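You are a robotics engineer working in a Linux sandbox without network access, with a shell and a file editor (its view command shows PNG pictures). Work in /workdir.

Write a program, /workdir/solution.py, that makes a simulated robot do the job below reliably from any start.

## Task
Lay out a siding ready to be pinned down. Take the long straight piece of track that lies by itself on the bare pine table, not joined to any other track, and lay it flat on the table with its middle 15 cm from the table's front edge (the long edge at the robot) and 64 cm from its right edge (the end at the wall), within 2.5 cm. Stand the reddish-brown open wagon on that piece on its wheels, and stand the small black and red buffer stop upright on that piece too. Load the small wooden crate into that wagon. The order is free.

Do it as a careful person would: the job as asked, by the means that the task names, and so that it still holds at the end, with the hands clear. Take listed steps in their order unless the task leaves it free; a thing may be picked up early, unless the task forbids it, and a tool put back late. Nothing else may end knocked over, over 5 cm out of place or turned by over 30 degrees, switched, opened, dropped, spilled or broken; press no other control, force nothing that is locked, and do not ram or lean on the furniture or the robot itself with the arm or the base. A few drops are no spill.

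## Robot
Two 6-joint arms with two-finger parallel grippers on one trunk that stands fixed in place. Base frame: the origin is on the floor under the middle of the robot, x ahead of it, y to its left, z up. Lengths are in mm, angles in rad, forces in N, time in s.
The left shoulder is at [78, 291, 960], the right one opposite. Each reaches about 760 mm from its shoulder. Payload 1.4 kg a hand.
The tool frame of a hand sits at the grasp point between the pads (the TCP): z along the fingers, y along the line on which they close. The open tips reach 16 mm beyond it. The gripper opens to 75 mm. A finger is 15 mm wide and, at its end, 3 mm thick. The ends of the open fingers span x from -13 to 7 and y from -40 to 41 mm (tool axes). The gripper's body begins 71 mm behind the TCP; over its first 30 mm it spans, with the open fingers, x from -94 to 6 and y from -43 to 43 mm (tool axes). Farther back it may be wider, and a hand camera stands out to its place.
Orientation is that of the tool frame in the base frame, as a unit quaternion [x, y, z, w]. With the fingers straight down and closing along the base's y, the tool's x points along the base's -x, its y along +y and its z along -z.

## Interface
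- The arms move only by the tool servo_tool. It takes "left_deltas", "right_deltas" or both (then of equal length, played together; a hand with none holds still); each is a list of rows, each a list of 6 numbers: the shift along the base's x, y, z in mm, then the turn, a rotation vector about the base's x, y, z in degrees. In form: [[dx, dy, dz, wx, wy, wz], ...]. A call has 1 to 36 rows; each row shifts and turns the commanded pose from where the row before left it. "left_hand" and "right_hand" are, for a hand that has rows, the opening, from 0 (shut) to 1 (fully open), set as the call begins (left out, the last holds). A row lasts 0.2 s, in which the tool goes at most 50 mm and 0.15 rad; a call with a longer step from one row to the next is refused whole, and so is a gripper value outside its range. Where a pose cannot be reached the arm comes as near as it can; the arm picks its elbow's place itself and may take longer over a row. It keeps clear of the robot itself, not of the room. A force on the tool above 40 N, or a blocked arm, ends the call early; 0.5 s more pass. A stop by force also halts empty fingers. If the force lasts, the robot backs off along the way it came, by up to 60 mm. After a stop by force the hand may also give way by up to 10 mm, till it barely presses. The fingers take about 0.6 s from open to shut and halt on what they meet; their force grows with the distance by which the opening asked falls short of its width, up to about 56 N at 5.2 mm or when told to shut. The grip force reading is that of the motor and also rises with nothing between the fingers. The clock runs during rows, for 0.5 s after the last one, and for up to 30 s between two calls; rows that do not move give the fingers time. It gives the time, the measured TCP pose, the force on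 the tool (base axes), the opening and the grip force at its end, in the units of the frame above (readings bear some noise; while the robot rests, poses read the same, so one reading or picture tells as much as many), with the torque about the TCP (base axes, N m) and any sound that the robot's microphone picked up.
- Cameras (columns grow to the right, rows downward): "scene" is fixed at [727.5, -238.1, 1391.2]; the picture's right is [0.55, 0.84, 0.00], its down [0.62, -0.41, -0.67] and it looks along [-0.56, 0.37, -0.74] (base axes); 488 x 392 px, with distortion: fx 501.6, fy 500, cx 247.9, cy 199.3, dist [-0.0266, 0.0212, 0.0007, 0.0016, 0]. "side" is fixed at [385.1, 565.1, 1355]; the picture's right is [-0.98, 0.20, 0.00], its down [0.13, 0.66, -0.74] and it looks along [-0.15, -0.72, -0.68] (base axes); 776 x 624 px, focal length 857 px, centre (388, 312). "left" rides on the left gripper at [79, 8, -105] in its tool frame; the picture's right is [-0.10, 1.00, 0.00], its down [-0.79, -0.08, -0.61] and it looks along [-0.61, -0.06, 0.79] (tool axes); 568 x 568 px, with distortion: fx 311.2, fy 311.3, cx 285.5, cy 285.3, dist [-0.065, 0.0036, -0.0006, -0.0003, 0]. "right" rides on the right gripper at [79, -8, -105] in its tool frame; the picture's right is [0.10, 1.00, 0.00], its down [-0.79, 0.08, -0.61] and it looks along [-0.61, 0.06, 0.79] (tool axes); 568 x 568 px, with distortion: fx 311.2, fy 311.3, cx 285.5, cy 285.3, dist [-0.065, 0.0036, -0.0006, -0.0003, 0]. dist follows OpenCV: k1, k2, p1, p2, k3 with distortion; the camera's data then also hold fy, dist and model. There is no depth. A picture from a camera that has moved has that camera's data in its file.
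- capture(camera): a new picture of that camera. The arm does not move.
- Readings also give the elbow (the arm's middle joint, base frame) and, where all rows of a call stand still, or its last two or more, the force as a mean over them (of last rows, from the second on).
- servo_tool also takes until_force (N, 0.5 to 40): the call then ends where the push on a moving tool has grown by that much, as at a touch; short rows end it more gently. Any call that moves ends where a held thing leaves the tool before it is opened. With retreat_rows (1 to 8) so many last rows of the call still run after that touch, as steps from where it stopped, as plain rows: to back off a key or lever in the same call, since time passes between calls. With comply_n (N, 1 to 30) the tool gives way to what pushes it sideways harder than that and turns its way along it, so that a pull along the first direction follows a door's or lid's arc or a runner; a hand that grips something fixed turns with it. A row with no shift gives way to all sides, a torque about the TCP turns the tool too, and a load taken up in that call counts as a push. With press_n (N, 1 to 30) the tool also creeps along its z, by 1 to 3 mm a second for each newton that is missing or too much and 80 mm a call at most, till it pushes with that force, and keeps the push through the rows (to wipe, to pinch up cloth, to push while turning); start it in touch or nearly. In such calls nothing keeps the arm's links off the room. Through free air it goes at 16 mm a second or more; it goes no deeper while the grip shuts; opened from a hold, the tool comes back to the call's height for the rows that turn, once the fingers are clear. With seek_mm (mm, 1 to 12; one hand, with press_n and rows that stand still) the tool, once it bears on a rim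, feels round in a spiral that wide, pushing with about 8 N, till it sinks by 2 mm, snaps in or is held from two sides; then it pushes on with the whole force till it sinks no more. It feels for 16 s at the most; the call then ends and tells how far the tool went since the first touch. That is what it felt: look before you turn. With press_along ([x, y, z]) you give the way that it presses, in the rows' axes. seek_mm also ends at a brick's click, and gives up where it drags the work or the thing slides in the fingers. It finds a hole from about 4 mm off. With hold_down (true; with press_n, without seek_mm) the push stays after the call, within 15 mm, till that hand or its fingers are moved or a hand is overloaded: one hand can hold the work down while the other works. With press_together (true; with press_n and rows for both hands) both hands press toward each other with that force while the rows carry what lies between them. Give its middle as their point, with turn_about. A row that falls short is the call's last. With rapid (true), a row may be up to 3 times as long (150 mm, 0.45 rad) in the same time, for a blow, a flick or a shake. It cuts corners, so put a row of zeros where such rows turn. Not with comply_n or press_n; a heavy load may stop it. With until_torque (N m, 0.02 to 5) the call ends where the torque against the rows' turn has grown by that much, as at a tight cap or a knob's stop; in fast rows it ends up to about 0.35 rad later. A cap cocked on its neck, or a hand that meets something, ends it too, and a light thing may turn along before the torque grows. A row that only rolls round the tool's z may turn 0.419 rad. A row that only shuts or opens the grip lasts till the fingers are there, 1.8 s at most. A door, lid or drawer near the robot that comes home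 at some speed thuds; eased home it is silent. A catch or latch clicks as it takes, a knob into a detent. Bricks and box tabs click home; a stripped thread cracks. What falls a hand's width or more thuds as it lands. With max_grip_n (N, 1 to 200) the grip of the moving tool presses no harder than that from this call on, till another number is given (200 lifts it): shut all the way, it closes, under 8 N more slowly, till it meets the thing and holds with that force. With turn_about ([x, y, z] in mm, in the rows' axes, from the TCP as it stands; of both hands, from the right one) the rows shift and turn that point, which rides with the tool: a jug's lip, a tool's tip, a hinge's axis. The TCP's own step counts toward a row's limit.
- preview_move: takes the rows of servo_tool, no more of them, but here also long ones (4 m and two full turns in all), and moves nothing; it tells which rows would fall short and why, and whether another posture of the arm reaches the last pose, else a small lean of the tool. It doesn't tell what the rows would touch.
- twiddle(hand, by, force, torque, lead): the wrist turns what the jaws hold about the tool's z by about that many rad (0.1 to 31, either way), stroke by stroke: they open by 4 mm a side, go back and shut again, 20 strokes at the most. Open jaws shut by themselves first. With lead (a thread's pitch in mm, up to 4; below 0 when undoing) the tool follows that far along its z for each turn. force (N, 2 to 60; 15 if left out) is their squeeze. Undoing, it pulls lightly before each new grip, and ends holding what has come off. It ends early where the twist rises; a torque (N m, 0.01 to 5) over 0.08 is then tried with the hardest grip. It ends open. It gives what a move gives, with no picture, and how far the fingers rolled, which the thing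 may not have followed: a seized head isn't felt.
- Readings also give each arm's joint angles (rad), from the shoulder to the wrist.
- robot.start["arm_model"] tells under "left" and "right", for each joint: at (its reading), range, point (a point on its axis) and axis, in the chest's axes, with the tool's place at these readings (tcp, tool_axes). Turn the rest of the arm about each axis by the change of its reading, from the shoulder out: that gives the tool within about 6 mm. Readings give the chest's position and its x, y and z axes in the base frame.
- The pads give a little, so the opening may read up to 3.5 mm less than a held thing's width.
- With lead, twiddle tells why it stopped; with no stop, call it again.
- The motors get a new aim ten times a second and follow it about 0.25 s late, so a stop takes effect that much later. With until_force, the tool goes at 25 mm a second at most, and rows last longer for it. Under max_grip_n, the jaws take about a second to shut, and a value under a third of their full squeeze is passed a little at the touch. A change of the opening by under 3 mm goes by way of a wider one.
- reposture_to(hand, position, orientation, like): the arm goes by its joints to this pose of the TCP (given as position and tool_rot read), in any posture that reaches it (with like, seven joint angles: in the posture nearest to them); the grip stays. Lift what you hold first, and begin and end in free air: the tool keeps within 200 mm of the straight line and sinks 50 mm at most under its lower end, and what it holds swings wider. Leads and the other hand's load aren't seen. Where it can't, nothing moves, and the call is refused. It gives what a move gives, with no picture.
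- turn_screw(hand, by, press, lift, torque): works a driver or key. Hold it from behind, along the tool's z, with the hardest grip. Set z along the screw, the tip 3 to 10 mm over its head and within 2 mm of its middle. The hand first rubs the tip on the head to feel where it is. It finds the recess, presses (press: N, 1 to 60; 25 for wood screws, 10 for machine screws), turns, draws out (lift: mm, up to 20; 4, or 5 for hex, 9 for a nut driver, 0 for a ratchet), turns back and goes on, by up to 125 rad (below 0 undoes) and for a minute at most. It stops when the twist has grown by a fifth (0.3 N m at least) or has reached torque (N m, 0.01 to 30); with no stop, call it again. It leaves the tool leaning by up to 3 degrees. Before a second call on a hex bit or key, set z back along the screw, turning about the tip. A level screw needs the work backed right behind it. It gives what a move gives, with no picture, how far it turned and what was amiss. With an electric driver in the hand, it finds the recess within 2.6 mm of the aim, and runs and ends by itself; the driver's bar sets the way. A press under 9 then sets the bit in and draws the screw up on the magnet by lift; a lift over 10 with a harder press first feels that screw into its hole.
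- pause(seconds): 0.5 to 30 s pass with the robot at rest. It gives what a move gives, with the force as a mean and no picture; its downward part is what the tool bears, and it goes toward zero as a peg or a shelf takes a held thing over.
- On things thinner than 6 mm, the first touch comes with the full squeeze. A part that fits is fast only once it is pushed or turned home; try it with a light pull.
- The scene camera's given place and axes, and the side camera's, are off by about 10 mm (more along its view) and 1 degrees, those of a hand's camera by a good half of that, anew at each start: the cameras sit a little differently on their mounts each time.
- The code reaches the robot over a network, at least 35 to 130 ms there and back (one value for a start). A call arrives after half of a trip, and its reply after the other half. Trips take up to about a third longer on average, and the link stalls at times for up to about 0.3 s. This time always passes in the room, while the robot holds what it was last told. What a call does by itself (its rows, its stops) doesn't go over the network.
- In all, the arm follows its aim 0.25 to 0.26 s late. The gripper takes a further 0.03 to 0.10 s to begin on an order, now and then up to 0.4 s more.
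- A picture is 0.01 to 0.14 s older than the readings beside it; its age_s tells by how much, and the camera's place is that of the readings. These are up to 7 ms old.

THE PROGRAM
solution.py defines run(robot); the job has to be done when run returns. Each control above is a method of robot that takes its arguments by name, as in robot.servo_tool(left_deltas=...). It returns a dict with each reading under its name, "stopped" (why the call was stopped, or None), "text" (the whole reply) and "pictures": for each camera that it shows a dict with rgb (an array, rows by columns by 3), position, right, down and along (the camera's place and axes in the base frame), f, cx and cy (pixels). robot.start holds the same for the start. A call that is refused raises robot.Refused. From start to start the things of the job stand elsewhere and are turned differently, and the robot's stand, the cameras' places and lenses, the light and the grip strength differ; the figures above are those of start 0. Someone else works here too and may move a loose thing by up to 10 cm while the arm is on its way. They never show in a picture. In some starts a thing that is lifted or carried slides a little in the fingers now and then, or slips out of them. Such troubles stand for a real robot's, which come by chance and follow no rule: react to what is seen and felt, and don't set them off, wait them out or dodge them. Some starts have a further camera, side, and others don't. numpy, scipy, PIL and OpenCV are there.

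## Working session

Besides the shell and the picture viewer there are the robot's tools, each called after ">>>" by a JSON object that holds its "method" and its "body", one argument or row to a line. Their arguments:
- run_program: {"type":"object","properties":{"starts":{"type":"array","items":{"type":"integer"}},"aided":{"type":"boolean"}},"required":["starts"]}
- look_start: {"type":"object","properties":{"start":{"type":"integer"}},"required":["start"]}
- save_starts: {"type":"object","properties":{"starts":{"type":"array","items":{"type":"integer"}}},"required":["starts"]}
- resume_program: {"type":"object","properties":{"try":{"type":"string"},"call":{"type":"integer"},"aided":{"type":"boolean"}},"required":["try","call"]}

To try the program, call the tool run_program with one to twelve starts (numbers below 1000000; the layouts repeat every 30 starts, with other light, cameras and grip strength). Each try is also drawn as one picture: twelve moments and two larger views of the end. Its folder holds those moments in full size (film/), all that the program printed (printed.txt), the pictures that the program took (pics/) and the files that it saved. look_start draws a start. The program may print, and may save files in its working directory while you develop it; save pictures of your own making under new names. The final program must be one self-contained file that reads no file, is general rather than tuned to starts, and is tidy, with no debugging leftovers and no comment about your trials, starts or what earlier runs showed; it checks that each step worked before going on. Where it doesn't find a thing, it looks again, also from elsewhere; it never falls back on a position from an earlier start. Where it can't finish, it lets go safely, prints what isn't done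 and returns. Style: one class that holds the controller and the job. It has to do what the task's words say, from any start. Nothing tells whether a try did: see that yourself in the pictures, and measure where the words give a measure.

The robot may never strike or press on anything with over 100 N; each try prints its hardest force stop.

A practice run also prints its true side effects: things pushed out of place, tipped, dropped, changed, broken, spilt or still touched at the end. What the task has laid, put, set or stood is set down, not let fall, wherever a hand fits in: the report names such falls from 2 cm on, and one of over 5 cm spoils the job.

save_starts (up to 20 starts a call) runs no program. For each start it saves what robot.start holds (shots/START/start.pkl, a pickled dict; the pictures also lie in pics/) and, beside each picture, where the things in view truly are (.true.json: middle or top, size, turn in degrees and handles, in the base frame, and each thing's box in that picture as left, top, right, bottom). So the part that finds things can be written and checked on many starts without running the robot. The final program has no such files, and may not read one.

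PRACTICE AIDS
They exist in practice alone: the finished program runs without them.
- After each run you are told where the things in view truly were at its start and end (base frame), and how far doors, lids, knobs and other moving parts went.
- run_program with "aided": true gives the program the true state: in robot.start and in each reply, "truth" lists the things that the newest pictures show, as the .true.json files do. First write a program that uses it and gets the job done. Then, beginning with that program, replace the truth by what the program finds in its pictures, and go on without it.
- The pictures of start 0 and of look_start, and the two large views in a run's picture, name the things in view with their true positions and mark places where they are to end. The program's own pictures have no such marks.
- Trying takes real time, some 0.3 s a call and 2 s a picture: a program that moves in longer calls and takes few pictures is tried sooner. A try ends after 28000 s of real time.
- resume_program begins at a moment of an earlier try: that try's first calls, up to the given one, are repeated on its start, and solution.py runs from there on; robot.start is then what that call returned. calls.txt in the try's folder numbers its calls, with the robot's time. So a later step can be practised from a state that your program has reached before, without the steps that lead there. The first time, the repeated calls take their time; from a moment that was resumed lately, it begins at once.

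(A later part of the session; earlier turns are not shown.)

View /workdir/m.png

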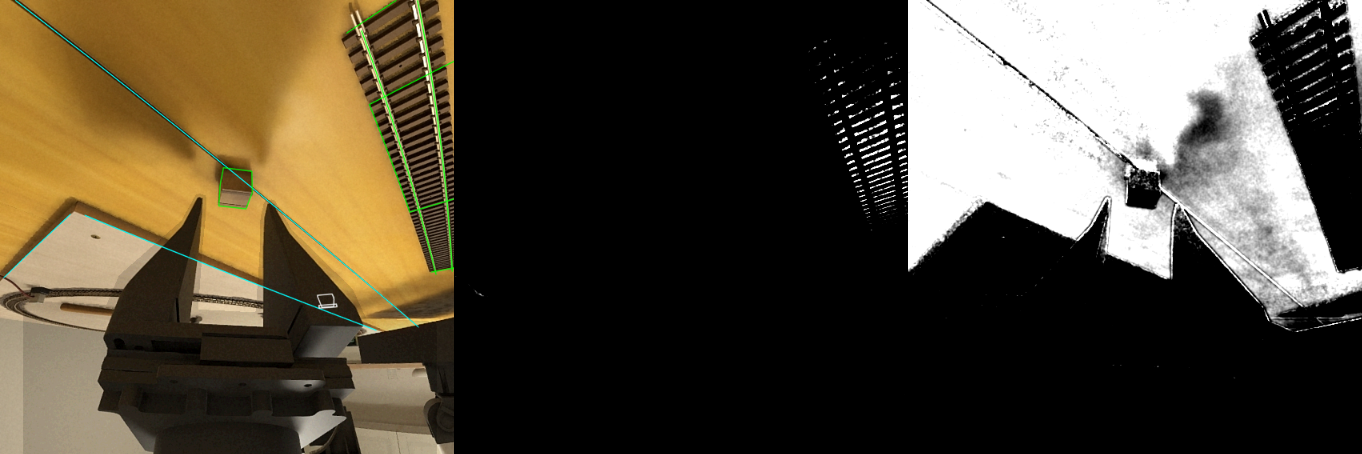

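```bash
cd /workdir/dev; wc -l sol.py; cat mk.sh; cat ed.py; sed -n 1,420p sol.py
```

```text
1380 sol.py
#!/bin/sh
cd /workdir/dev
if [ "$1" = clean ]; then cp sol.py ../solution.py; else cat sol.py dbg.py > ../solution.py; fi
python3 -m py_compile ../solution.py
def sub(*pairs, f='/workdir/dev/sol.py'):
    s=open(f).read()
    for a,b in zip(pairs[::2],pairs[1::2]):
        assert s.count(a)==1,(s.count(a),a)
        s=s.replace(a,b)
    open(f,'w').write(s)
"""Lay out a siding: track to its place, wagon and buffer stop on it, crate into the wagon.

Lengths are in mm, angles in degrees. Two frames are used throughout:
  table frame: x along the front edge to the right, y from that edge inward, z up from the top;
  hand frame: origin between the fingertips, x the way the camera looks, y along the closing
  line, z up the fingers.
The arms' readings are some degrees off, so each picture of a hand camera is first fitted to the
straight lines of the table. That tells where the hand truly is; the things are then measured in
the same picture.
"""
import cv2
import numpy as np
from scipy.spatial.transform import Rotation

GOAL_FROM_FRONT, GOAL_FROM_RIGHT = 150.0, 640.0
TABLE_HEIGHT, TOP_THICKNESS, BOARD_HEIGHT = 750.0, 30.0, 10.0
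RAIL_HEIGHT, HALF_GAUGE, BED_HEIGHT = 5.2, 8.75, 17.0
TRACK_END = 167.0
BED_SIZE = np.array([32.0, 13.0])
FULL_GAP, HOVER, MIDDLE_EYE, HIGH_EYE = 75.0, 55.0, 165.0, 220.0
PARKING = dict(left=(230, 430, 950, 20, 6), right=(230, -430, 950, -20, 6))
LOOKOUTS = [(-130, 0, 5), (40, 0, 8), (-270, 0, 0), (90, 70, 5), (-90, 70, 0), (170, 0, 20), (0, -40, 5),
            (-200, 40, 0)]
READING_ERROR = np.array([6.0, 6.0, 4.0, 3.0, 3.0, 3.0])
READING_DRIFT = np.array([4.0, 4.0, 3.0, 0.6, 0.6, 0.5])
JOINTS, LEAST_ELBOW = [0, 1, 3, 4, 5, 6], 26.0
JOINT_PLAY = np.array([0.1, 0.5, 0.3, 0.25, 0.25, 0.22])
HAND_IN_TOOL = np.array([[-1.0, 0, 0, -1], [0, 1, 0, 0], [0, 0, -1, 16], [0, 0, 0, 1]])
FINGER_TIP = np.array([[-5.7, -0.2, 0.2], [-6.1, 2.3, 0.2], [5.5, -0.15, -0.2], [5.5, 1.6, 0],
                       [-6, 7, 25.9], [-6.2, 0, 26.3], [26.2, 0.35, 22.3]])
FINGER_ROOT = np.array([[-6, 7, 26], [-6, 0, 26], [26, 0, 22], [-6.5, 25, 63], [-6.5, 25, 78],
                        [-6.5, 0, 78], [65, 0, 56]])
HAND_HULL = np.array([[x, k * y, z] for x, y, z in ((-8, 26, 0), (26, 30, 0), (-8, 38, 65), (86, 50, 65),
                                                    (-113, 0, 101)) for k in (-1, 1)])
PLATE_FRONT, PLATE_HEIGHTS = 162.0, (30.0, 92.0)
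PLATE_CLEARANCE = np.array([182.0, 872.0])
PLAIN_LEANS = [(back, 0) for back in (0, 8, 16, 24, 32, 39, -10)]
SIDE_LEANS = [(back, side) for back in (0, -12) for side in (-9, 9)]
EDGE_CONTRAST = dict(red=0.08, grey=0.07, tan=0.07, dark=0.06, solid=0.06, seam=0.04, rail=0.03,
                     blue=0.05, unyellow=0.035)
ON_TABLE = np.array([1.0, 1, 0, 0, 0, 1])


class Trouble(Exception):
    """A step did not work."""


class Record:
    """Named values."""

    def __init__(self, **values):
        self.__dict__.update(values)


# ---------------------------------------------------------------- geometry

def turn(axis, degrees):
    """The 4x4 rotation about coordinate axis 0, 1 or 2."""
    i, j = (axis + 1) % 3, (axis + 2) % 3
    matrix = np.eye(4)
    matrix[i, i] = matrix[j, j] = np.cos(np.radians(degrees))
    matrix[j, i] = np.sin(np.radians(degrees))
    matrix[i, j] = -matrix[j, i]
    return matrix


def shift(x=0.0, y=0.0, z=0.0):
    matrix = np.eye(4)
    matrix[:3, 3] = x, y, z
    return matrix


def frame(pose):
    """The 4x4 frame of a pose (x, y, z, roll, pitch, yaw)."""
    return shift(*pose[:3]) @ turn(1, pose[4]) @ turn(0, pose[3]) @ turn(2, pose[5])


def pose_of(matrix):
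    yaw, roll, pitch = Rotation.from_matrix(matrix[:3, :3]).as_euler("zxy", degrees=True)
    return np.r_[matrix[:3, 3], roll, pitch, yaw]


def hand_frame(x, y, z, heading=0.0, lean=0.0, roll=0.0):
    """A hand with its tips at x, y, z that looks along the heading and leans back and sideways."""
    return shift(x, y, z) @ turn(2, heading) @ turn(0, roll) @ turn(1, -lean)


def carry(matrix, points):
    return points @ np.swapaxes(matrix[..., :3, :3], -1, -2) + matrix[..., None, :3, 3]


def difference(a, b):
    """The shift and the rotation vector that lead from frames b to frames a."""
    spin = Rotation.from_matrix(a[..., :3, :3] @ np.swapaxes(b[..., :3, :3], -1, -2))
    return np.concatenate([a[..., :3, 3] - b[..., :3, 3], spin.as_rotvec(degrees=True)], -1)


def displaced(frames, by):
    """Frames shifted, and turned about their own origins, by such a difference."""
    frames = frames.copy()
    frames[..., :3, 3] += by[:3]
    frames[..., :3, :3] = cv2.Rodrigues(np.radians(by[3:]))[0] @ frames[..., :3, :3]
    return frames


def box(x0, x1, y0, y1, z0, z1):
    return np.array([[x, y, z] for x in (x0, x1) for y in (y0, y1) for z in (z0, z1)], float)


def wrap(angle, period=360.0):
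    return (angle + period / 2) % period - period / 2


def ramp(value, zero, one):
    return np.clip((value - zero) / (one - zero), 0, 1)


def finger(points, gap, side):
    return (points + [0, gap / 2, 0]) * [1, side, 1]


def adjust(blocks, residuals, scale):
    """Robust Gauss-Newton in place. A block is (values, their prior means, their prior spreads)."""
    free = [(values, i, np.broadcast_to(mean, values.shape)[i], spread[i])
            for values, mean, spread in blocks for i in np.flatnonzero(spread)]
    for _ in range(3):
        error, slopes = residuals(), []
        for values, i, _, spread in free:
            values[i] += 1e-3 * spread
            slopes.append((residuals() - error) / 1e-3)
            values[i] -= 1e-3 * spread
        slopes = np.array(slopes)
        weighted = slopes * 0.25 / (1 + (error / scale) ** 2)
        pull = [(values[i] - mean) / spread for values, i, mean, spread in free]
        steps = np.linalg.solve(weighted @ slopes.T + np.eye(len(free)), weighted @ error + pull)
        for (values, i, _, spread), step in zip(free, steps):
            values[i] -= step * spread


# ---------------------------------------------------------------- kinematics

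def make_arm(start, name):
    model, chest = start["arm_model"][name], np.array(start["chest position"], float)
    axes = np.array(model["axis"])[JOINTS]
    axes /= np.linalg.norm(axes, axis=1)[:, None]
    points = np.array(model["point"])[JOINTS] + chest
    twists = np.zeros((6, 4, 4))
    twists[:, :3, :3] = np.cross(np.eye(3), axes[:, None])
    twists[:, :3, 3] = np.cross(points, axes)
    tool = shift(*(model["tcp"] + chest))
    tool[:3, :3] = Rotation.from_matrix(np.array(model["tool_axes"]).T).as_matrix()
    picture = start["pictures"][name]
    camera = shift(*picture["position"])
    camera[:3, :3] = Rotation.from_matrix(
        np.array([picture[axis] for axis in ("right", "down", "along")]).T).as_matrix()
    limits = np.degrees(model["range"])[JOINTS] + [7, -7]
    limits[2, 0] = LEAST_ELBOW
    return Record(name=name, axes=axes, points=points, twists=twists, rest=tool @ HAND_IN_TOOL,
                  home=np.degrees(model["at"])[JOINTS], limits=limits,
                  mount=np.linalg.inv(read_hand(start, name)) @ camera, mount_error=np.zeros(6),
                  offset=np.zeros(6), slack=np.zeros(6), side=np.zeros(6), looked_from=None,
                  joints=None, reading=None, gap=FULL_GAP, load=None, parked=False, failed=[])


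def read_hand(reply, name):
    tool = shift(*reply[name + "_position"])
    tool[:3, :3] = Rotation.from_quat(reply[name + "_tool_rot"]).as_matrix()
    return tool @ HAND_IN_TOOL


def forward(arm, joints):
    """The hand's frames (base frame) for rows of joint angles, and the frames of the links."""
    angle = np.radians(joints - arm.home)[..., None, None]
    steps = np.eye(4) + np.sin(angle) * arm.twists + (1 - np.cos(angle)) * (arm.twists @ arm.twists)
    for i in range(1, 6):
        steps[..., i, :, :] = steps[..., i - 1, :, :] @ steps[..., i, :, :]
    return steps[..., 5, :, :] @ arm.rest, steps


def inverse(arm, goals, seed, rounds=25, beyond=0):
    """Joint angles for a stack of hand frames (base frame), and by how much they miss them.

    The joints keep clear of their ends; where that hinders, the hand leans to keep its place.
    """
    low, high = (arm.limits + [-beyond, beyond]).T
    joints = np.clip(np.broadcast_to(seed, (len(goals), 6)), low, high)
    for _ in range(rounds):
        hands, links = forward(arm, joints)
        axes = np.einsum("njab,jb->nja", links[..., :3, :3], arm.axes)
        points = np.einsum("njab,jb->nja", links[..., :3, :3], arm.points) + links[..., :3, 3]
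        weight = 3.5 * np.eye(3) - 3.0 * axes[:, 1, :, None] * axes[:, 1, None, :]
        error = difference(goals, hands)
        error[:, 3:] = (weight @ error[:, 3:, None])[..., 0]
        slopes = np.dstack([np.radians(np.cross(axes, hands[:, None, :3, 3] - points)), axes @ weight])
        normal, pull = slopes @ slopes.transpose(0, 2, 1) + 0.02 * np.eye(6), slopes @ error[..., None]
        for _ in range(3):
            step = np.linalg.solve(normal, pull)[..., 0]
            allowed = np.clip(joints + step, low, high) - joints
            excess = np.abs(allowed - step)
            stiff = 1e6 * (excess >= np.maximum(excess.max(1, keepdims=True), 0.01))
            if not stiff.any():
                break
            normal, pull = normal + stiff[..., None] * np.eye(6), pull + (stiff * allowed)[..., None]
        joints = joints + allowed / np.maximum(1, np.abs(allowed).max(1) / 20)[:, None]
    return joints, np.linalg.norm(error, axis=1)


# ---------------------------------------------------------------- pictures

def project(view, points):
    """Pixels of points given in the camera's frame."""
    depth = np.maximum(points[..., 2], 1.0)
    x, y = points[..., 0] / depth, points[..., 1] / depth
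    r2 = np.minimum(x * x + y * y, 3.0)
    k1, k2, p1, p2, k3 = view.dist
    gain, near = 1 + r2 * (k1 + r2 * (k2 + r2 * k3)), r2 < 3
    return np.stack([x * gain + near * (2 * p1 * x * y + p2 * (r2 + 2 * x * x)),
                     y * gain + near * (2 * p2 * x * y + p1 * (r2 + 2 * y * y))],
                    -1) * view.focal + view.centre


def sample(image, pixels, outside=0.0):
    """The image at a two-dimensional array of pixels."""
    return cv2.remap(image, np.clip(pixels, -1e4, 1e4).astype(np.float32), None, cv2.INTER_LINEAR,
                     borderMode=cv2.BORDER_CONSTANT, borderValue=outside)


def fill(image, points, value=1):
    hull = cv2.convexHull(np.rint(np.clip(points, -5e3, 5e3) * 16).astype(np.int32))
    cv2.fillConvexPoly(image, hull, value, shift=4)


def grow(mask, radius):
    return cv2.dilate(mask, cv2.getStructuringElement(cv2.MORPH_ELLIPSE, (2 * radius + 1,) * 2))


def colour_maps(rgb):
    """Maps to find edges in and maps of colour classes, all relative to the pine in the picture."""
    smooth = cv2.GaussianBlur(rgb.astype(np.float32), (0, 0), 0.7) + 5
    red, grey = np.log(smooth[..., 0] / smooth[..., 1]), np.log(smooth[..., 2] / smooth[..., 1])
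    pine = (grey < min(-0.55, np.percentile(grey, 5) + 0.4)) & (red > 0.05) & (smooth[..., 0] > 45)
    if pine.sum() < 500:
        raise Trouble("the table is not in the picture")
    red, grey = red - np.median(red[pine]), grey - np.median(grey[pine])
    light = smooth / np.median(smooth[..., 0][pine])
    tan, level, blue = grey + 2.5 * red, light[..., 0], light[..., 2].copy()
    edges = dict(red=red, grey=grey, tan=tan, dark=-level, seam=-np.log(smooth[..., 1]),
                 rail=blue, blue=blue, unyellow=blue - light[..., 1],
                 solid=cv2.morphologyEx(-level, cv2.MORPH_CLOSE, np.ones((9, 9))))
    glare = cv2.blur(np.where(grey < 0.45, tan, 0), (9, 9))
    glare = np.clip(cv2.morphologyEx(glare, cv2.MORPH_OPEN, np.ones((71, 71))), -0.1, 0.2)
    stripes = 1 - level / cv2.morphologyEx(level, cv2.MORPH_CLOSE, np.ones((13, 13)))
    bare = ramp(np.maximum(tan, grey) - glare, 0.32, 0.12)
    classes = dict(red=ramp(tan, 0.9, 1.3) * ramp(red, 0.1, 0.25),
                   dark=np.maximum(ramp(grey, 0.3, 0.55) * ramp(level, 0.6, 0.4) * ramp(red, 0.2, 0.05),
                                   ramp(level, 0.32, 0.22)),
                   tan=ramp(tan - glare, 0.1, 0.28) * ramp(tan, 0.75, 0.55) * ramp(red, -0.2, -0.1)
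                   * ramp(level, 0.12, 0.2),
                   pine=bare, sleepers=np.maximum(1 - bare, ramp(stripes, 0.1, 0.3)))
    return edges, classes


def probe(view, to_camera, a, b, kind, radius, hidden):
    """Look for the edge a-b up to radius pixels beside its expected place.

    A step has its high side on the right of a-b, seen from the camera. Gives the points of a-b
    that were found, their pixels and the normals there, or None.
    """
    points = a + np.linspace(0, 1, 400)[:, None] * (b - a)
    seen = carry(to_camera, points)
    pixels = project(view, seen)
    inside = (seen[:, 2] > 20) & (pixels > 4).all(1) & (pixels < view.size - 5).all(1)
    points, pixels = points[inside], pixels[inside]
    if len(points) < 3:
        return None
    along = np.gradient(pixels, axis=0)
    pace = np.linalg.norm(along, axis=1) + 1e-9
    length = np.cumsum(pace)
    if length[-1] < 2.5:
        return None
    inset = min(2, length[-1] / 3)
    stations = np.linspace(inset, length[-1] - inset, max(3, int(length[-1] / 3)))
    chosen = np.searchsorted(length, stations)
    points, pixels, along = points[chosen], pixels[chosen], (along / pace[:, None])[chosen]
    normal = along[:, ::-1] * [1, -1]
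    offsets = np.arange(-radius - 3, radius + 3.01, 0.5)
    grid = pixels[:, None] + normal[:, None] * offsets[:, None]
    profile = sum(sample(view.edges[kind], grid + along[:, None] * k, np.nan) for k in (-1, 0, 1)) / 3
    if kind in ("seam", "rail"):
        response = profile[:, 6:-6] - (profile[:, :-12] + profile[:, 12:]) / 2
        strength = profile[:, 6:-6] - np.maximum(profile[:, :-12], profile[:, 12:])
    else:
        response = strength = profile[:, 4:-8] - profile[:, 8:-4]
    offsets, rows = offsets[6:-6], np.arange(len(points))
    blind = np.isnan(response) | (sample(hidden, grid[:, 6:-6]) > 0)
    response, strength = np.where(blind, 0, response), np.where(blind, 0, strength)
    middle = np.zeros(len(rows))
    if radius > 3:
        ends, share = np.arange(0, len(offsets), 2), np.linspace(0, 1, len(rows))
        paths = np.rint(ends[:, None, None] * (1 - share) + ends[:, None] * share).astype(int)
        paths = paths.reshape(-1, len(rows))
        votes = cv2.blur(ramp(strength, 0, 3 * EDGE_CONTRAST[kind]).astype(np.float32), (3, 1))
        far = (offsets[paths[:, 0]] ** 2 + offsets[paths[:, -1]] ** 2) / radius ** 2
        middle = offsets[paths[(votes[rows, paths].sum(1) * (1 - 0.1 * far)).argmax()]]
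    away = np.abs(offsets - middle[:, None]) / 3
    peak = np.clip((response * np.exp(-away ** 2 / 2) * (away <= 1)).argmax(1), 1, len(offsets) - 2)
    for _ in range(2):
        uphill = np.argmax([response[rows, peak + k] for k in (-1, 0, 1)], axis=0) - 1
        peak = np.clip(peak + uphill, 1, len(offsets) - 2)
    before, top, after = (response[rows, peak + k] for k in (-1, 0, 1))
    good = ((strength[rows, peak] > EDGE_CONTRAST[kind]) & (top >= np.maximum(before, after))
            & ~blind[rows, peak - 1] & ~blind[rows, peak + 1])
    if good.sum() < max(2, 0.35 * (~blind[rows, peak]).sum()):
        return None
    found = offsets[peak] + 0.25 * (after - before) / np.maximum(2 * top - before - after, 1e-6)
    return points[good], (pixels + normal * found[:, None])[good], normal[good]


def outline(view, to_camera, corners):
    """The edges of a convex part that bound it in the picture, as pairs of corner numbers."""
    pixels = project(view, carry(to_camera, corners))
    hull = cv2.convexHull(pixels.astype(np.float32), returnPoints=False)[:, 0]
    return list(zip(hull, np.roll(hull, -1)))


# ---------------------------------------------------------------- the things

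def make_body(name, lines=(), parts=(), **more):
    """Lines are (from, to, kind of edge); parts are (corners of a convex piece, its colour)."""
    lines = [(np.array(a, float), np.array(b, float), kind) for a, b, kind in lines]
    return Record(name=name, lines=lines, parts=parts, pose=np.zeros(6), held=False, known=False,
                  placed=False, misses=0, **more)


def make_things():
    """Each has its origin under its middle. A grip is (x, tip height, heading, width, cost)."""
    rails = [((-TRACK_END, y, RAIL_HEIGHT), (TRACK_END, y, RAIL_HEIGHT), "rail")
             for y in (-HALF_GAUGE, HALF_GAUGE)]
    ends = [((k * TRACK_END, k * 13, 1), (k * TRACK_END, -k * 13, 1), "solid") for k in (-1, 1)]
    track = make_body(
        "track", rails + ends, [(box(-TRACK_END, TRACK_END, -15, 15, 0, 2), "sleepers")], size=(172.5, 15, RAIL_HEIGHT),
        period=180, force=30,
        grips=[(x, 0, heading, 30, abs(x) / 8) for x in (-25, 0, 25) for heading in (0, 180)])
    wagon = make_body(
        "wagon", (), [(box(-34.7, 34.7, -15.4, 15.4, 14.4, 27.1), "red")], size=(41, 16.5, 28),
        period=180, force=15,
        grips=[(x, 12, heading, 33, abs(x) / 5) for x in (-14, 0, 14) for heading in (0, 180)])
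    stand = np.r_[box(-12.6, 13.9, -11.9, 11.9, 0, 3), [[-10.7, -10, 16], [-10.7, 10, 16]]]
    stop = make_body(
        "buffer stop", (), [(stand, "dark"), (box(-14, -10.7, -14.7, 14.7, 12.3, 16.4), "red")],
        size=(14, 15, 17), period=360, force=12,
        grips=[(-12.4, 8.5, heading, 30, 0) for heading in (0, 180)])
    crate = make_body(
        "crate", (), [(box(-8.8, 8.8, -8.8, 8.8, 0, 16.3), "tan")], size=(9, 9, 16), period=90, force=12,
        grips=[(0, 10.3, heading, 18, 0) for heading in (0, 90, 180, 270)])
    return track, wagon, stop, crate


def footprint(thing):
    """Points all over the underside of a thing, in its own frame."""
    xs, ys = (np.linspace(-half, half, 2 + int(half / 4)) for half in thing.size[:2])
    return np.array([[x, y, 0] for x in xs for y in ys])


def finger_points(gap):
    """Points over the lower parts of the fingers, and the corners of camera and gripper."""
    points = [[x, y, z] for z, front, thick in ((0, 6, 2.5), (10, 15, 4.2), (22, 26, 6.5), (38, 45, 13))
              for x in np.linspace(-6, front, 2 + front // 10) for y in (0, thick * (x < 7))]
    return np.concatenate([finger(np.array(points), gap, side) for side in (-1, 1)]
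                          + [box(-105, 93, -40, 40, 87, 87)])


def distance(points, thing, hollow=False):
    """How far points are from the box of a thing, below zero inside; the wagon may be hollow."""
    local = carry(np.linalg.inv(frame(thing.pose)), points)
    beyond = np.concatenate([np.abs(local[..., :2]), local[..., 2:]], -1) - thing.size
    apart = np.linalg.norm(np.maximum(beyond, 0), axis=-1) + np.minimum(beyond.max(-1), 0)
    if hollow and thing.name == "wagon":
        to_wall = (BED_SIZE - np.abs(local[..., :2])).min(-1)
        apart = np.maximum(apart, np.minimum(to_wall, local[..., 2] - BED_HEIGHT))
    return apart


def relative(thing, other):
    """The pose of a thing in the frame of another."""
    return pose_of(np.linalg.inv(frame(other.pose)) @ frame(thing.pose))


class Siding:
    """The controller and the job."""

    def __init__(self, robot):
        self.robot = robot
        self.arms = self.left, self.right = [make_arm(robot.start, side) for side in ("left", "right")]
        self.things = self.track, self.wagon, self.stop, self.crate = make_things()
        self.table, self.goal, self.done = np.array([0.0, 0.0]), None, False
        self.front = make_body("front edge", [((-500, 0, 0), (900, 0, 0), "unyellow")])
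        self.seam = make_body("plank seam", [((-500, 0, 0), (900, 0, 0), "seam")])
        self.board = make_body("board edge", [((-8, 0, 0), (-900, 0, 0), "blue")])
        self.board_end = make_body("board end", [((0, 300, 0), (0, 8, 0), "blue")])
        self.right_edge = make_body("right edge", [((0, 10, 0), (0, 400, 0), "unyellow")])
        self.marks = [self.front, self.seam, self.board, self.board_end, self.right_edge]
        self.read(robot.start)

    # ------------------------------------------------------------ where the hands are

    def read(self, reply):
        for arm in self.arms:
            rough = np.degrees(reply[arm.name + "_joint angles"])[JOINTS]
            arm.reading = read_hand(reply, arm.name)
            arm.joints = inverse(arm, arm.reading[None], rough, 3, 20)[0][0]
            arm.gap = reply[arm.name + "_finger_gap"]

    def table_frame(self):
        """The table in the base frame, from its turn and the distance of its front edge."""
        return turn(2, self.table[0]) @ shift(0, self.table[1], TABLE_HEIGHT)

    def in_base(self, points):
        """The x and y in the base frame of points on the table."""
        return carry(self.table_frame(), np.atleast_2d(points)[..., :3])[..., :2].reshape(*points.shape[:-1], 2)
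```

```bash
cd /workdir/dev; sed -n 420,900p sol.py
```

```text
        return carry(self.table_frame(), np.atleast_2d(points)[..., :3])[..., :2].reshape(*points.shape[:-1], 2)

    def from_base(self, *post):
        """A hand frame on the table, given by its place and heading in the base frame."""
        return np.linalg.inv(self.table_frame()) @ hand_frame(*post)

    def hand(self, arm, view=None):
        """The hand's true frame on the table, now or when a picture was taken."""
        state = view or arm
        return np.linalg.inv(self.table_frame()) @ displaced(state.reading, arm.offset + state.slack)

    def as_read(self, arm, hands):
        """What the readings would be for true frames of the hand."""
        return displaced(self.table_frame() @ hands, -arm.offset - arm.slack)

    def aim_view(self, view):
        view.from_hand = np.linalg.inv(view.arm.mount) @ frame(view.arm.mount_error)
        view.from_table = view.from_hand @ np.linalg.inv(self.hand(view.arm, view))
        view.eye = np.linalg.inv(view.from_table)[:3, 3]

    @staticmethod
    def to_camera(view, body):
        return (view.from_hand if body.held else view.from_table) @ frame(body.pose)

    # ------------------------------------------------------------ fitting pictures

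    def take(self, arm, picture=None):
        picture = picture or self.robot.capture(camera=arm.name)["pictures"][arm.name]
        edges, classes = colour_maps(picture["rgb"])
        view = Record(arm=arm, reading=arm.reading, slack=arm.slack.copy(), gap=arm.gap, edges=edges,
                      classes=classes, size=np.array(picture["rgb"].shape[1::-1]), seen=[],
                      focal=np.array([picture["f"], picture.get("fy", picture["f"])]),
                      centre=np.array([picture["cx"], picture["cy"]]),
                      dist=picture.get("dist", [0.0] * 5))
        self.mask_hand(view)
        return view

    def mask_hand(self, view):
        """Mark what the gripper and its load hide."""
        self.aim_view(view)
        mask = np.zeros(view.size[::-1], np.uint8)
        rim = project(view, carry(view.from_hand, np.array([[-8, -70, 78], [-8, 70, 78]])))
        fill(mask, np.r_[rim, rim + [0, 1000]])
        for side in (-1, 1):
            for piece in (FINGER_TIP, FINGER_ROOT):
                fill(mask, project(view, carry(view.from_hand, finger(piece, view.gap, side))))
        view.gripper = grow(mask, 4)
        if view.arm.load:
            self.paint(view, mask, view.arm.load, 3)
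        view.hidden = grow(mask, 4)

    def paint(self, view, mask, thing, margin):
        """Fill in the box of a thing, cut into slices since the lens bends long edges."""
        length, width, height = np.add(thing.size, margin)
        cuts = np.linspace(-length, length, 2 + int(length / 30))
        for x0, x1 in zip(cuts, cuts[1:]):
            corners = carry(self.to_camera(view, thing), box(x0, x1, -width, width, 0, height))
            if corners[:, 2].min() > 10:
                fill(mask, project(view, corners))

    def disturbed(self, view, body):
        """Where the hand or other things hide a body's edges, or could be taken for them."""
        if body not in self.marks and body not in self.things:
            return np.zeros_like(view.hidden)
        mask = (view.gripper if body.held else view.hidden).copy()
        for thing in self.things:
            above = body is self.track and thing.size[2] + thing.pose[2] > body.pose[2] + 6
            disturbs = body is self.stop if body.held else body in self.marks or above
            if thing.known and not thing.held and disturbs:
                self.paint(view, mask, thing, 4)
        return mask

    def measure(self, view, bodies, radius):
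        """The edges of these bodies in a picture, as (view, body, points, pixels, normals)."""
        self.aim_view(view)
        result = []
        for body in bodies:
            to_camera, edges = self.to_camera(view, body), list(body.lines)
            if body is self.front and view.eye[1] < 0:
                down = [0, 0, TOP_THICKNESS]
                edges = [(a - down, b - down, kind) for a, b, kind in edges if radius > 7]
            if body is self.track and view.eye[2] < HIGH_EYE:
                edges = edges[:2]
            if not body.lines:
                edges = [(corners[i], corners[j], kind) for corners, kind in body.parts
                         for i, j in outline(view, to_camera, corners)]
            hidden = self.disturbed(view, body)
            found = [probe(view, to_camera, a, b, kind, radius, hidden * (not body.held or kind != "red"))
                     for a, b, kind in edges]
            found = [edge for edge in found if edge and len(edge[0]) > 10 * (body in self.marks)]
            if found:
                result.append((view, body, *map(np.concatenate, zip(*found))))
        return result

    def fit(self, work, blocks, radii, edges=()):
        """Adjust the blocks till the bodies lie on their edges. Work is a list of (view, bodies).

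        The edges are sought anew within each radius; edges that are given are fitted first.
        """
        def residuals():
            for view, _ in work:
                self.aim_view(view)
            return np.concatenate([np.zeros(0)] + [
                ((project(view, carry(self.to_camera(view, body), points)) - pixels) * normals).sum(1)
                for view, body, points, pixels, normals in edges])

        if edges:
            adjust(blocks, residuals, 100)
        for radius in radii:
            edges = [edge for view, bodies in work for edge in self.measure(view, bodies, radius)]
            adjust(blocks, residuals, max(0.5, radius / 5))
        errors = np.split(np.abs(residuals()), np.cumsum([len(edge[2]) for edge in edges]))
        return [(edge[1], int((error < 1).sum())) for edge, error in zip(edges, errors)]

    def calibrate(self, arm, views):
        """Find how the camera sits on its mount from the fingertips. Tells whether they were found."""
        view, tips = views[0], []
        for side in (-1, 1):
            corners = finger(FINGER_TIP, view.gap, side)
            lines = [(corners[i], corners[j], "dark")
                     for i, j in outline(view, view.from_hand, corners) if min(i, j) < 4]
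            tips.append(make_body("finger", lines))
            tips[-1].held = True
        a, b = (np.array([line[k] for tip in tips for line in tip.lines]) for k in (0, 1))
        points = np.concatenate([a + share * (b - a) for share in np.linspace(0.05, 0.95, 8)])
        along = np.tile(project(view, carry(view.from_hand, b))
                        - project(view, carry(view.from_hand, a)), (8, 1))
        normal = along[:, ::-1] * [2, -2] / np.linalg.norm(along, axis=1)[:, None]
        dark = sum(np.clip(each.edges["dark"], -0.6, 0) for each in views) / len(views)
        shifts, scores = np.mgrid[-26:27, -17:18, -17:18].reshape(3, 53, -1)[::-1].transpose(1, 2, 0), []
        for layer in shifts:
            pixels = project(view, carry(view.from_hand, points) + layer[:, None])
            contrast = np.clip(sample(dark, pixels - normal) - sample(dark, pixels + normal), -0.1, 0.25)
            scores.append(contrast.mean(1) - 2e-5 * (layer ** 2).sum(1))
        arm.mount_error[:3] = arm.mount[:3, :3] @ shifts.reshape(-1, 3)[np.argmax(scores)]
        support = self.fit([(each, tips) for each in views],
                           [(arm.mount_error, 0, np.array([4, 4, 4, 0.5, 0.5, 0.5]))], (3, 2, 2))
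        for each in views:
            self.mask_hand(each)
        return min(sum(count for body, count in support if body is tip) for tip in tips) > 40

    # ------------------------------------------------------------ finding things

    def top_view(self, view, image, xs, ys, z=0.0):
        """A map of a picture on a level grid of the table, and where the camera sees that grid."""
        points = np.dstack([*np.meshgrid(xs, ys), np.full((len(ys), len(xs)), z)])
        pixels = project(view, carry(view.from_table, points))
        return sample(image, pixels), sample(view.hidden, pixels, 1) == 0

    def evidence(self, view, thing, xs, ys):
        """For each part of a thing, how much the table looks like it there (-1 to 1, 0 unseen)."""
        def square(width):
            return np.ones((int(width / 2 / (xs[1] - xs[0])) * 2 + 1,) * 2)

        grid = np.dstack([*np.meshgrid(xs, ys), np.zeros((len(ys), len(xs)))])
        maps, in_sight = [], self.in_sight(view, grid)
        for _, kind in thing.parts:
            image, valid = self.top_view(view, view.classes[kind], xs, ys)
            valid &= in_sight
            if kind == "sleepers":
                image = np.minimum(1.3 * cv2.blur(image, (5, 1)), 1)
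            if kind in ("tan", "sleepers"):
                valid &= self.bare(grid, 3)
            if kind == "tan" and self.track.known and not self.track.held:
                unstriped = cv2.morphologyEx(image, cv2.MORPH_OPEN, square(7))
                image = np.where(distance(grid, self.track) < 3, unstriped, image)
            if thing is self.wagon:
                pine = self.top_view(view, view.classes["pine"], xs, ys)[0]
                image = np.maximum(image, cv2.morphologyEx(image, cv2.MORPH_CLOSE, square(31)) - pine)
            maps.append(((2 * image - 1) * valid).astype(np.float32))
        return maps, valid

    def in_sight(self, view, points):
        """Whether the view of points on the table passes the robot's shoulder plate."""
        ahead, eye_ahead = self.in_base(points)[..., 0], self.in_base(view.eye)[0]
        return np.min([ahead + (eye_ahead - ahead) * min(height / view.eye[2], 1)
                       for height in PLATE_HEIGHTS], axis=0) > PLATE_FRONT

    def bare(self, points, margin):
        """Whether points are over the bare table, at least margin from its edge and the board."""
        x, y = points[..., 0], points[..., 1]
        return (y > margin) & ((y < self.board.pose[1] - margin) | (x > self.board.pose[0] + margin))

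    def match(self, view, thing, pose, reach, turns):
        """The best place of a thing within reach of a pose, how sure it is and how much shows."""
        grain = 2.0 if thing is self.track else 1.0
        eye, shapes = view.eye, []
        for angle in turns:
            parts = [carry(frame(pose + [0, 0, 0, 0, 0, angle]), part) for part, _ in thing.parts]
            shapes.append([eye[:2] + (p[:, :2] - eye[:2]) * eye[2] / (eye[2] - p[:, 2:]) for p in parts])
        corners = np.concatenate([part for shape in shapes for part in shape])
        low, room = corners.min(0) - 6 * grain, int(reach / grain)
        size = np.ceil((corners.max(0) - low) / grain).astype(int) + 7
        xs, ys = (low[i] + grain * np.arange(-room, size[i] + room) for i in (0, 1))
        maps, valid = self.evidence(view, thing, xs, ys)
        away = (np.mgrid[-room:room + 1, -room:room + 1] ** 2).sum(0) * grain / max(room, 1) / reach
        best = None
        for angle, shape in zip(turns, shapes):
            labels = np.zeros(size[::-1], np.uint8)
            for number, part in enumerate(shape):
                fill(labels, (part - low) / grain, number + 1)
            masks = [labels == number + 1 for number in range(len(shape))]
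            ring = (grow(labels, 4) > 0) & (labels == 0)
            score = sum(cv2.matchTemplate(
                image, (mask / max(mask.sum(), 1) - 0.5 * ring / ring.sum()).astype(np.float32),
                cv2.TM_CCORR) for image, mask in zip(maps, masks)) - 0.02 * away - 1e-5 * abs(angle)
            if best is None or score.max() > best[0]:
                best = score.max(), angle, np.unravel_index(score.argmax(), score.shape), masks, ring
        _, angle, (row, column), masks, ring = best
        window = np.s_[row:row + size[1], column:column + size[0]]
        valid = valid[window]
        shown = min((mask & valid).sum() / max(mask.sum(), 1) for mask in masks)
        inside = min(image[window][mask].sum() / max((mask & valid).sum(), 1)
                     for image, mask in zip(maps, masks))
        around = max(image[window][ring].sum() / max((ring & valid).sum(), 1) for image in maps)
        step = np.array([column - room, row - room]) * grain * (1 - (pose[2] + thing.size[2] / 2) / eye[2])
        return Record(pose=pose + [*step, 0, 0, 0, angle], sure=(inside - around) / 2, shown=shown)

    def hunt(self, view, thing):
        """The best match of a thing anywhere on the bare table within the arms' reach."""
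        xs, ys = np.arange(-200, self.board.pose[0] + 200, 3.0), np.arange(0, self.board.pose[1] + 30, 3.0)
        maps, _ = self.evidence(view, thing, xs, ys)
        width = {"track": 9, "wagon": 9}.get(thing.name, 5)
        score = cv2.blur(maps[0], (width, width)) - 0.5 * cv2.blur(maps[0], (3 * width, 3 * width))
        if thing is self.stop:
            score = np.minimum(score + 0.5, cv2.dilate(maps[1], np.ones((11, 11)))) - 0.5
        if thing is self.track:
            score = cv2.blur(score, (61, 7))
        hits = []
        for _ in range(4):
            row, column = np.unravel_index(score.argmax(), score.shape)
            if score[row, column] < -0.1:
                break
            cv2.circle(score, (int(column), int(row)), 12, -1.0, -1)
            spot = np.array([xs[column], ys[row]])
            spot += (view.eye[:2] - spot) * thing.size[2] / 2 / view.eye[2]
            pose = np.r_[spot, 0, 0, 0, 0]
            if thing is self.track:
                hit = self.match(view, thing, pose, 130, np.arange(-45, 46, 3))
            else:
                hit = self.match(view, thing, pose, 20, np.arange(0, thing.period, 15))
            hits.append(self.follow(view, thing, hit.pose))
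            if hits[-1].sure > 0.7:
                break
        hits = [hit for hit in hits if hit.shown > 0.55 and self.bare(hit.pose, 5)]
        return max(hits, key=lambda hit: hit.sure, default=None)

    def follow(self, view, thing, pose):
        """The match of a thing near a pose, at the height of what bears it there."""
        pose = pose.copy()
        if thing is self.track:
            return self.follow_track(view, pose)
        on_track = self.track.known and not self.track.held and distance(pose[None, :3], self.track)[0] < 1
        pose[2] = RAIL_HEIGHT * on_track
        return self.match(view, thing, pose, 22, np.arange(-12, 13, 6 if thing is self.crate else 3))

    def follow_track(self, view, pose):
        """The match of the track near a pose. A turn or lengthwise shift counts only if enough shows."""
        familiar = self.track.known or self.track.placed
        hit = self.match(view, self.track, pose, 24, np.arange(-3, 3.1, 0.75))
        if familiar and hit.shown < 0.5:
            hit = self.match(view, self.track, pose, 24, [0])
        last = self.track.pose if familiar else pose
        axes = frame(last)[:2, :2]
        if view.eye[2] > MIDDLE_EYE:
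            slid = self.match(view, self.track, hit.pose, 110, [0])
            doubt = 10 if view.eye[2] > HIGH_EYE else 25 if slid.sure > hit.sure + 0.02 else 40
            if slid.shown > 0.85 and abs((slid.pose - last)[:2] @ axes[:, 0]) > doubt:
                return slid
        along, across = (hit.pose - last)[:2] @ axes
        if familiar and abs(across) < 8 and abs(along) < 40:
            hit.pose[:2] -= along * axes[:, 0]
        return hit

    def loaded(self, thing):
        return thing is self.crate and thing.known and not thing.held and thing.pose[2] > BED_HEIGHT - 1

    def wood_in_wagon(self, view):
        """Whether the crate shows through the wagon's open top; None if that is not in view."""
        grid = np.dstack([*np.mgrid[-30:31, -11:12], np.full((61, 23), self.wagon.size[2])])
        pixels = project(view, carry(self.to_camera(view, self.wagon), grid))
        shown = sample(view.hidden, pixels, 1) == 0
        wood = cv2.blur(sample(view.classes["tan"], pixels) * shown, (11, 11), borderType=cv2.BORDER_CONSTANT)
        return True if wood.max() > 0.7 else False if shown.mean() > 0.9 and wood.max() < 0.3 else None

    def spot(self, view, thing):
        """Look for a thing in a picture, first where it was. Tells whether it was seen."""
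        if thing.known and distance(view.eye[None] * [1, 1, 0], thing)[0] > max(200, 2.2 * view.eye[2]):
            return False
        if thing is self.crate and (self.loaded(thing) or not thing.known):
            wood = self.wood_in_wagon(view) if self.wagon in view.seen else None
            if wood:
                thing.pose[:], thing.known = self.wagon.pose + [0, 0, BED_HEIGHT, 0, 0, 0], True
            if wood is not False and thing.known:
                return bool(wood)
            thing.known = False
        expected = thing.known or (thing.placed and thing is not self.crate)
        near = self.follow(view, thing, thing.pose) if expected else None
        enough = 0.35 if thing is self.crate else 0.45
        hit = near if near and near.sure > enough and near.shown > 0.22 else None
        if (not hit or hit.sure < 0.6) and not (thing.known and near.shown < 0.22):
            far = self.hunt(view, thing)
            if far and far.sure > (hit.sure + 0.15 if hit else 0.6 if thing.known else 0.5):
                hit = far
        if hit:
            thing.pose[:], thing.known = hit.pose, True
        elif near and near.shown > 0.75 and near.sure < 0.3:
            thing.known = False
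        return bool(hit)

    def spot_all(self, view):
        for thing in self.things:
            if not thing.held and self.spot(view, thing):
                view.seen.append(thing)

    def look(self, arm):
        """Take a picture; update where the hand, its load and all things in view are."""
        view, reckoned = self.take(arm), self.hand(arm)[0, 3]
        same = 0 if arm.looked_from is None else np.exp(-np.abs(arm.joints - arm.looked_from).max() / 20)
        blocks = [(view.slack, same * arm.slack, READING_DRIFT * (1 - 0.75 * same)),
                  (arm.offset, arm.offset.copy(), READING_DRIFT * 0.4 * (1 - same))]
        marks = [mark for mark in self.marks if mark.known]
        if arm.load and arm.load is not self.crate:
            roll = abs(arm.load.grasped[3])
            slide = (arm.load.pose, arm.load.grasped, np.array([4, 0.7 + roll / 6, 3, 1 + roll / 2, 5, 1]))
            self.fit([(view, [arm.load])], [slide], (14, 6, 3, 3))
            self.mask_hand(view)
        self.fit([(view, marks)], blocks, (36 - 20 * same, 10, 4))
        before = {thing: thing.pose.copy() for thing in self.things if thing.known}
        self.spot_all(view)
        sharp = [thing for thing in view.seen if not self.loaded(thing)]
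        if self.track.known and not self.track.held and view.eye[2] < HIGH_EYE:
            sharp += [self.track] * (self.track not in sharp)
            aside = (self.track.pose, self.track.pose.copy(), np.array([0, 3, 0, 0, 0, 0.2]))
            self.fit([(view, [self.track])], [aside], (9, 4))
        blocks += [(thing.pose, thing.pose.copy(), np.array([0.3, 3, 0, 0, 0, 1] if thing is self.track
                                                            else [6, 3, 0, 0, 0, 6])) for thing in sharp]
        view.support = self.fit([(view, marks + sharp)], blocks, (5, 3, 3))
        for thing in sharp:
            faint = dict(view.support).get(thing, 0) < (12 if thing is self.track else 5)
            if faint and thing in before and np.abs(thing.pose - before[thing])[:2].max() < 10:
                thing.pose[:] = before[thing]
        arm.slack, arm.looked_from = view.slack.copy(), arm.joints
        if arm.load is self.track:  # lengthwise, the readings tell a short move better than a low view
            arm.slack[:3] += (reckoned - self.hand(arm)[0, 3]) * self.table_frame()[:3, 0]
        return view

    # ------------------------------------------------------------ finding the table

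    def front_edge_in(self, view):
        """The line behind which the pine begins, as (strength, turn, distance) in the base frame."""
        self.table[:] = 0
        self.aim_view(view)
        xs, ys = np.arange(0, 900, 4.0), np.arange(-600, 600, 4.0)
        pine, valid = self.top_view(view, view.classes["pine"], xs, ys)
        pine = cv2.GaussianBlur(cv2.morphologyEx(pine, cv2.MORPH_CLOSE, np.ones((13, 13))), (0, 0), 1.5)
        valid = grow((~valid).astype(np.uint8), 5) == 0
        points = np.dstack(np.meshgrid(xs, ys))[valid]
        slope = np.dstack(np.gradient(pine)[::-1])[valid]
        lines = []
        for angle in np.arange(-170, -9, 1.0):
            normal = turn(2, angle)[:2, 1]
            bins = ((points @ normal + 1200) / 4).astype(int)
            rise = np.convolve(np.bincount(bins, slope @ normal, 600), [1, 2, 1], "same")
            score = rise - 0.03 * np.cumsum(np.bincount(bins, pine[valid] > 0.8, 600))
            lines.append((score.max(), angle, score.argmax() * 4 - 1198))
        return max(lines)

    def strongest(self, views, kind, axis, xs, ys, sign=1, z=0.0):
        """Where along one table axis the pictures show the clearest straight edge across it."""
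        votes = 0
        for view in views:
            image, valid = self.top_view(view, view.edges[kind], xs, ys, z)
            valid = grow((~valid).astype(np.uint8), 4) == 0
            before, after = np.roll(image, 3, 1 - axis), np.roll(image, -3, 1 - axis)
            step = image - np.maximum(before, after) if kind == "seam" else sign * (after - before)
            votes = votes + (ramp(step, EDGE_CONTRAST[kind], 4 * EDGE_CONTRAST[kind]) * valid).sum(axis)
        votes = np.convolve(votes[4:-4], np.hanning(9) / 4, "same")
        return (xs, ys)[axis][4 + votes.argmax()], votes.max()

    def fit_table(self, views, radii, things=(), edges=()):
        """Fit the table's lines and the errors of the readings to all these pictures at once."""
        marks = [mark for mark in self.marks if mark.known]
        blocks = [(self.table, self.table.copy(), np.array([3.0, 30.0]))]
        blocks += [(arm.offset, 0, READING_ERROR) for arm in self.arms]
        blocks += [(view.slack, 0, 1.2 * READING_DRIFT) for view in views]
        for mark in marks[1:]:
            across = 0 if mark in (self.board_end, self.right_edge) else 1
            blocks.append((mark.pose, mark.pose.copy(), 30 * np.eye(6)[across]))
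        blocks += [(thing.pose, thing.pose.copy(), 8 * ON_TABLE) for thing in things]
        support = self.fit([(view, marks + [thing for thing in things if thing.known])
                            for view in views], blocks, radii, edges)
        for view in views:
            if np.linalg.norm(view.slack[:3]) > 27:
                view.slack[:] = 0
        if self.board_end.known:
            self.board.pose[0], self.board_end.pose[1] = self.board_end.pose[0], self.board.pose[1]
        return {mark.name: sum(count for body, count in support if body is mark) for mark in marks}

    def chart(self, views):
        """Find the lines of the table one after the other; each sharpens the search for the next."""
        for body in (*self.marks, *self.things):
            body.known = body is self.front
        lines, edges = [self.front_edge_in(view) for view in views], []
        for view, (strength, *line) in zip(views, lines):
            self.table[:] = line
            if strength > 0.2 * max(lines)[0] and abs(line[0] - max(lines)[1]) < 20:
                edges += self.measure(view, [self.front], 15)
        self.table[:] = max(lines)[1:]
        self.fit_table(views, (20, 8), edges=edges)
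        near = np.arange(-100, 400, 2.0)
        y, _ = self.strongest(views, "grey", 1, near, np.arange(190, 420, 3.0), 1, BOARD_HEIGHT)
        self.board.pose[:3], self.board.known = (400, y, BOARD_HEIGHT), True
        self.fit_table(views, (35, 12, 5))
        y, votes = self.strongest(views, "seam", 1, near, np.arange(115, self.board.pose[1] - 25, 1.0))
        self.seam.pose[1], self.seam.known = y, votes > 25
        self.fit_table(views, (15, 5, 3))
        behind = np.arange(10, 150, 2.0) + self.board.pose[1]
        x, votes = self.strongest(views, "grey", 0, np.arange(200, 700, 3.0), behind, -1, BOARD_HEIGHT)
        self.board_end.pose[:3], self.board_end.known = (x, self.board.pose[1], BOARD_HEIGHT), votes > 15
        x, votes = self.strongest(views, "grey", 0, np.arange(700, 1300, 4.0), np.arange(10, 400, 3.0))
        self.right_edge.pose[0], self.right_edge.known = x, votes > 15
        self.fit_table(views, (12, 4))
        for view in views:
            view.seen = []
            self.spot_all(view)
        support = self.fit_table(views, (12, 8, 4, 3, 3), self.things)
        return min(support.get(mark.name, 0) for mark in (self.front, self.board, self.right_edge)) > 25

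    def survey(self):
        """Look the table over with both hands, chart it and find the things."""
        if not self.table.any():
            first = [self.take(arm, self.robot.start["pictures"][arm.name]) for arm in self.arms]
            self.table[:] = max(self.front_edge_in(view) for view in first)[1:]
        for rise in (0, -35, 15):
            views = self.views_from(
                (self.left, 110, 130, 160 + rise, rise / 3, 5), (self.left, 240, 90, 160 + rise, 10, 12),
                (self.right, 470, 90, 160 + rise, rise / 3, 18), (self.right, 290, 110, 160 + rise, 25, 8))
            self.left.offset[:] = self.right.offset[:] = 0
            sharp = [self.calibrate(arm, [view for view in views if view.arm is arm]) for arm in self.arms]
            if (all(sharp) or rise > 0) and self.chart(views):
                x = self.right_edge.pose[0] - GOAL_FROM_RIGHT
                views += self.views_from(
                    (self.right, x + 150, 90, 160, 0, 16), (self.right, x + 110, 140, 150, -8, 19),
                    (self.right, x + 30, 130, 160, 8, 20), (self.right, x - 130, 120, 160, 0, 3),
                    (self.left, x - 20, 120, 165, 0, 22), (self.left, x - 140, 110, 160, 0, 3))
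                if self.chart(views):
                    self.goal = np.array([self.right_edge.pose[0] - GOAL_FROM_RIGHT, GOAL_FROM_FRONT])
                    return
        raise Trouble("the edges of the table were not found")

    def views_from(self, *posts):
        views = []
        for arm, *post in posts:
            self.travel(arm, hand_frame(*post))
            views.append(self.take(arm))
        return views

    def look_over(self, wanted):
        """Look from above, from one place after another, till all the wanted things were seen."""
        hands = [hand_frame(self.goal[0] + x, 130, 160, heading, lean) for x, heading, lean in LOOKOUTS]
        hands[3:3] = [self.from_base(275, y, TABLE_HEIGHT + 65, 0, -30) for y in (120, 240)]
        for hand in hands:
            costs = [inverse(arm, (self.table_frame() @ hand)[None], arm.home)[1][0] + 2 * arm.parked
                     for arm in self.arms]
            if min(costs) < 9:
                arm = self.arms[int(np.argmin(costs))]
                self.travel(arm, hand)
                view = self.look(arm)
                wanted = [thing for thing in wanted if thing not in view.seen]
            if not wanted:
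                return
        raise Trouble("not seen anywhere: " + ", ".join(thing.name for thing in wanted))

    # ------------------------------------------------------------ moving

    def servo(self, arm, rows, **options):
        for first in range(0, len(rows), 36):
            reply = self.robot.servo_tool(**{arm.name + "_deltas": rows[first:first + 36].tolist()}, **options)
            self.read(reply)
            if arm.load and arm.gap < arm.load.grips[0][3] - 6:
```

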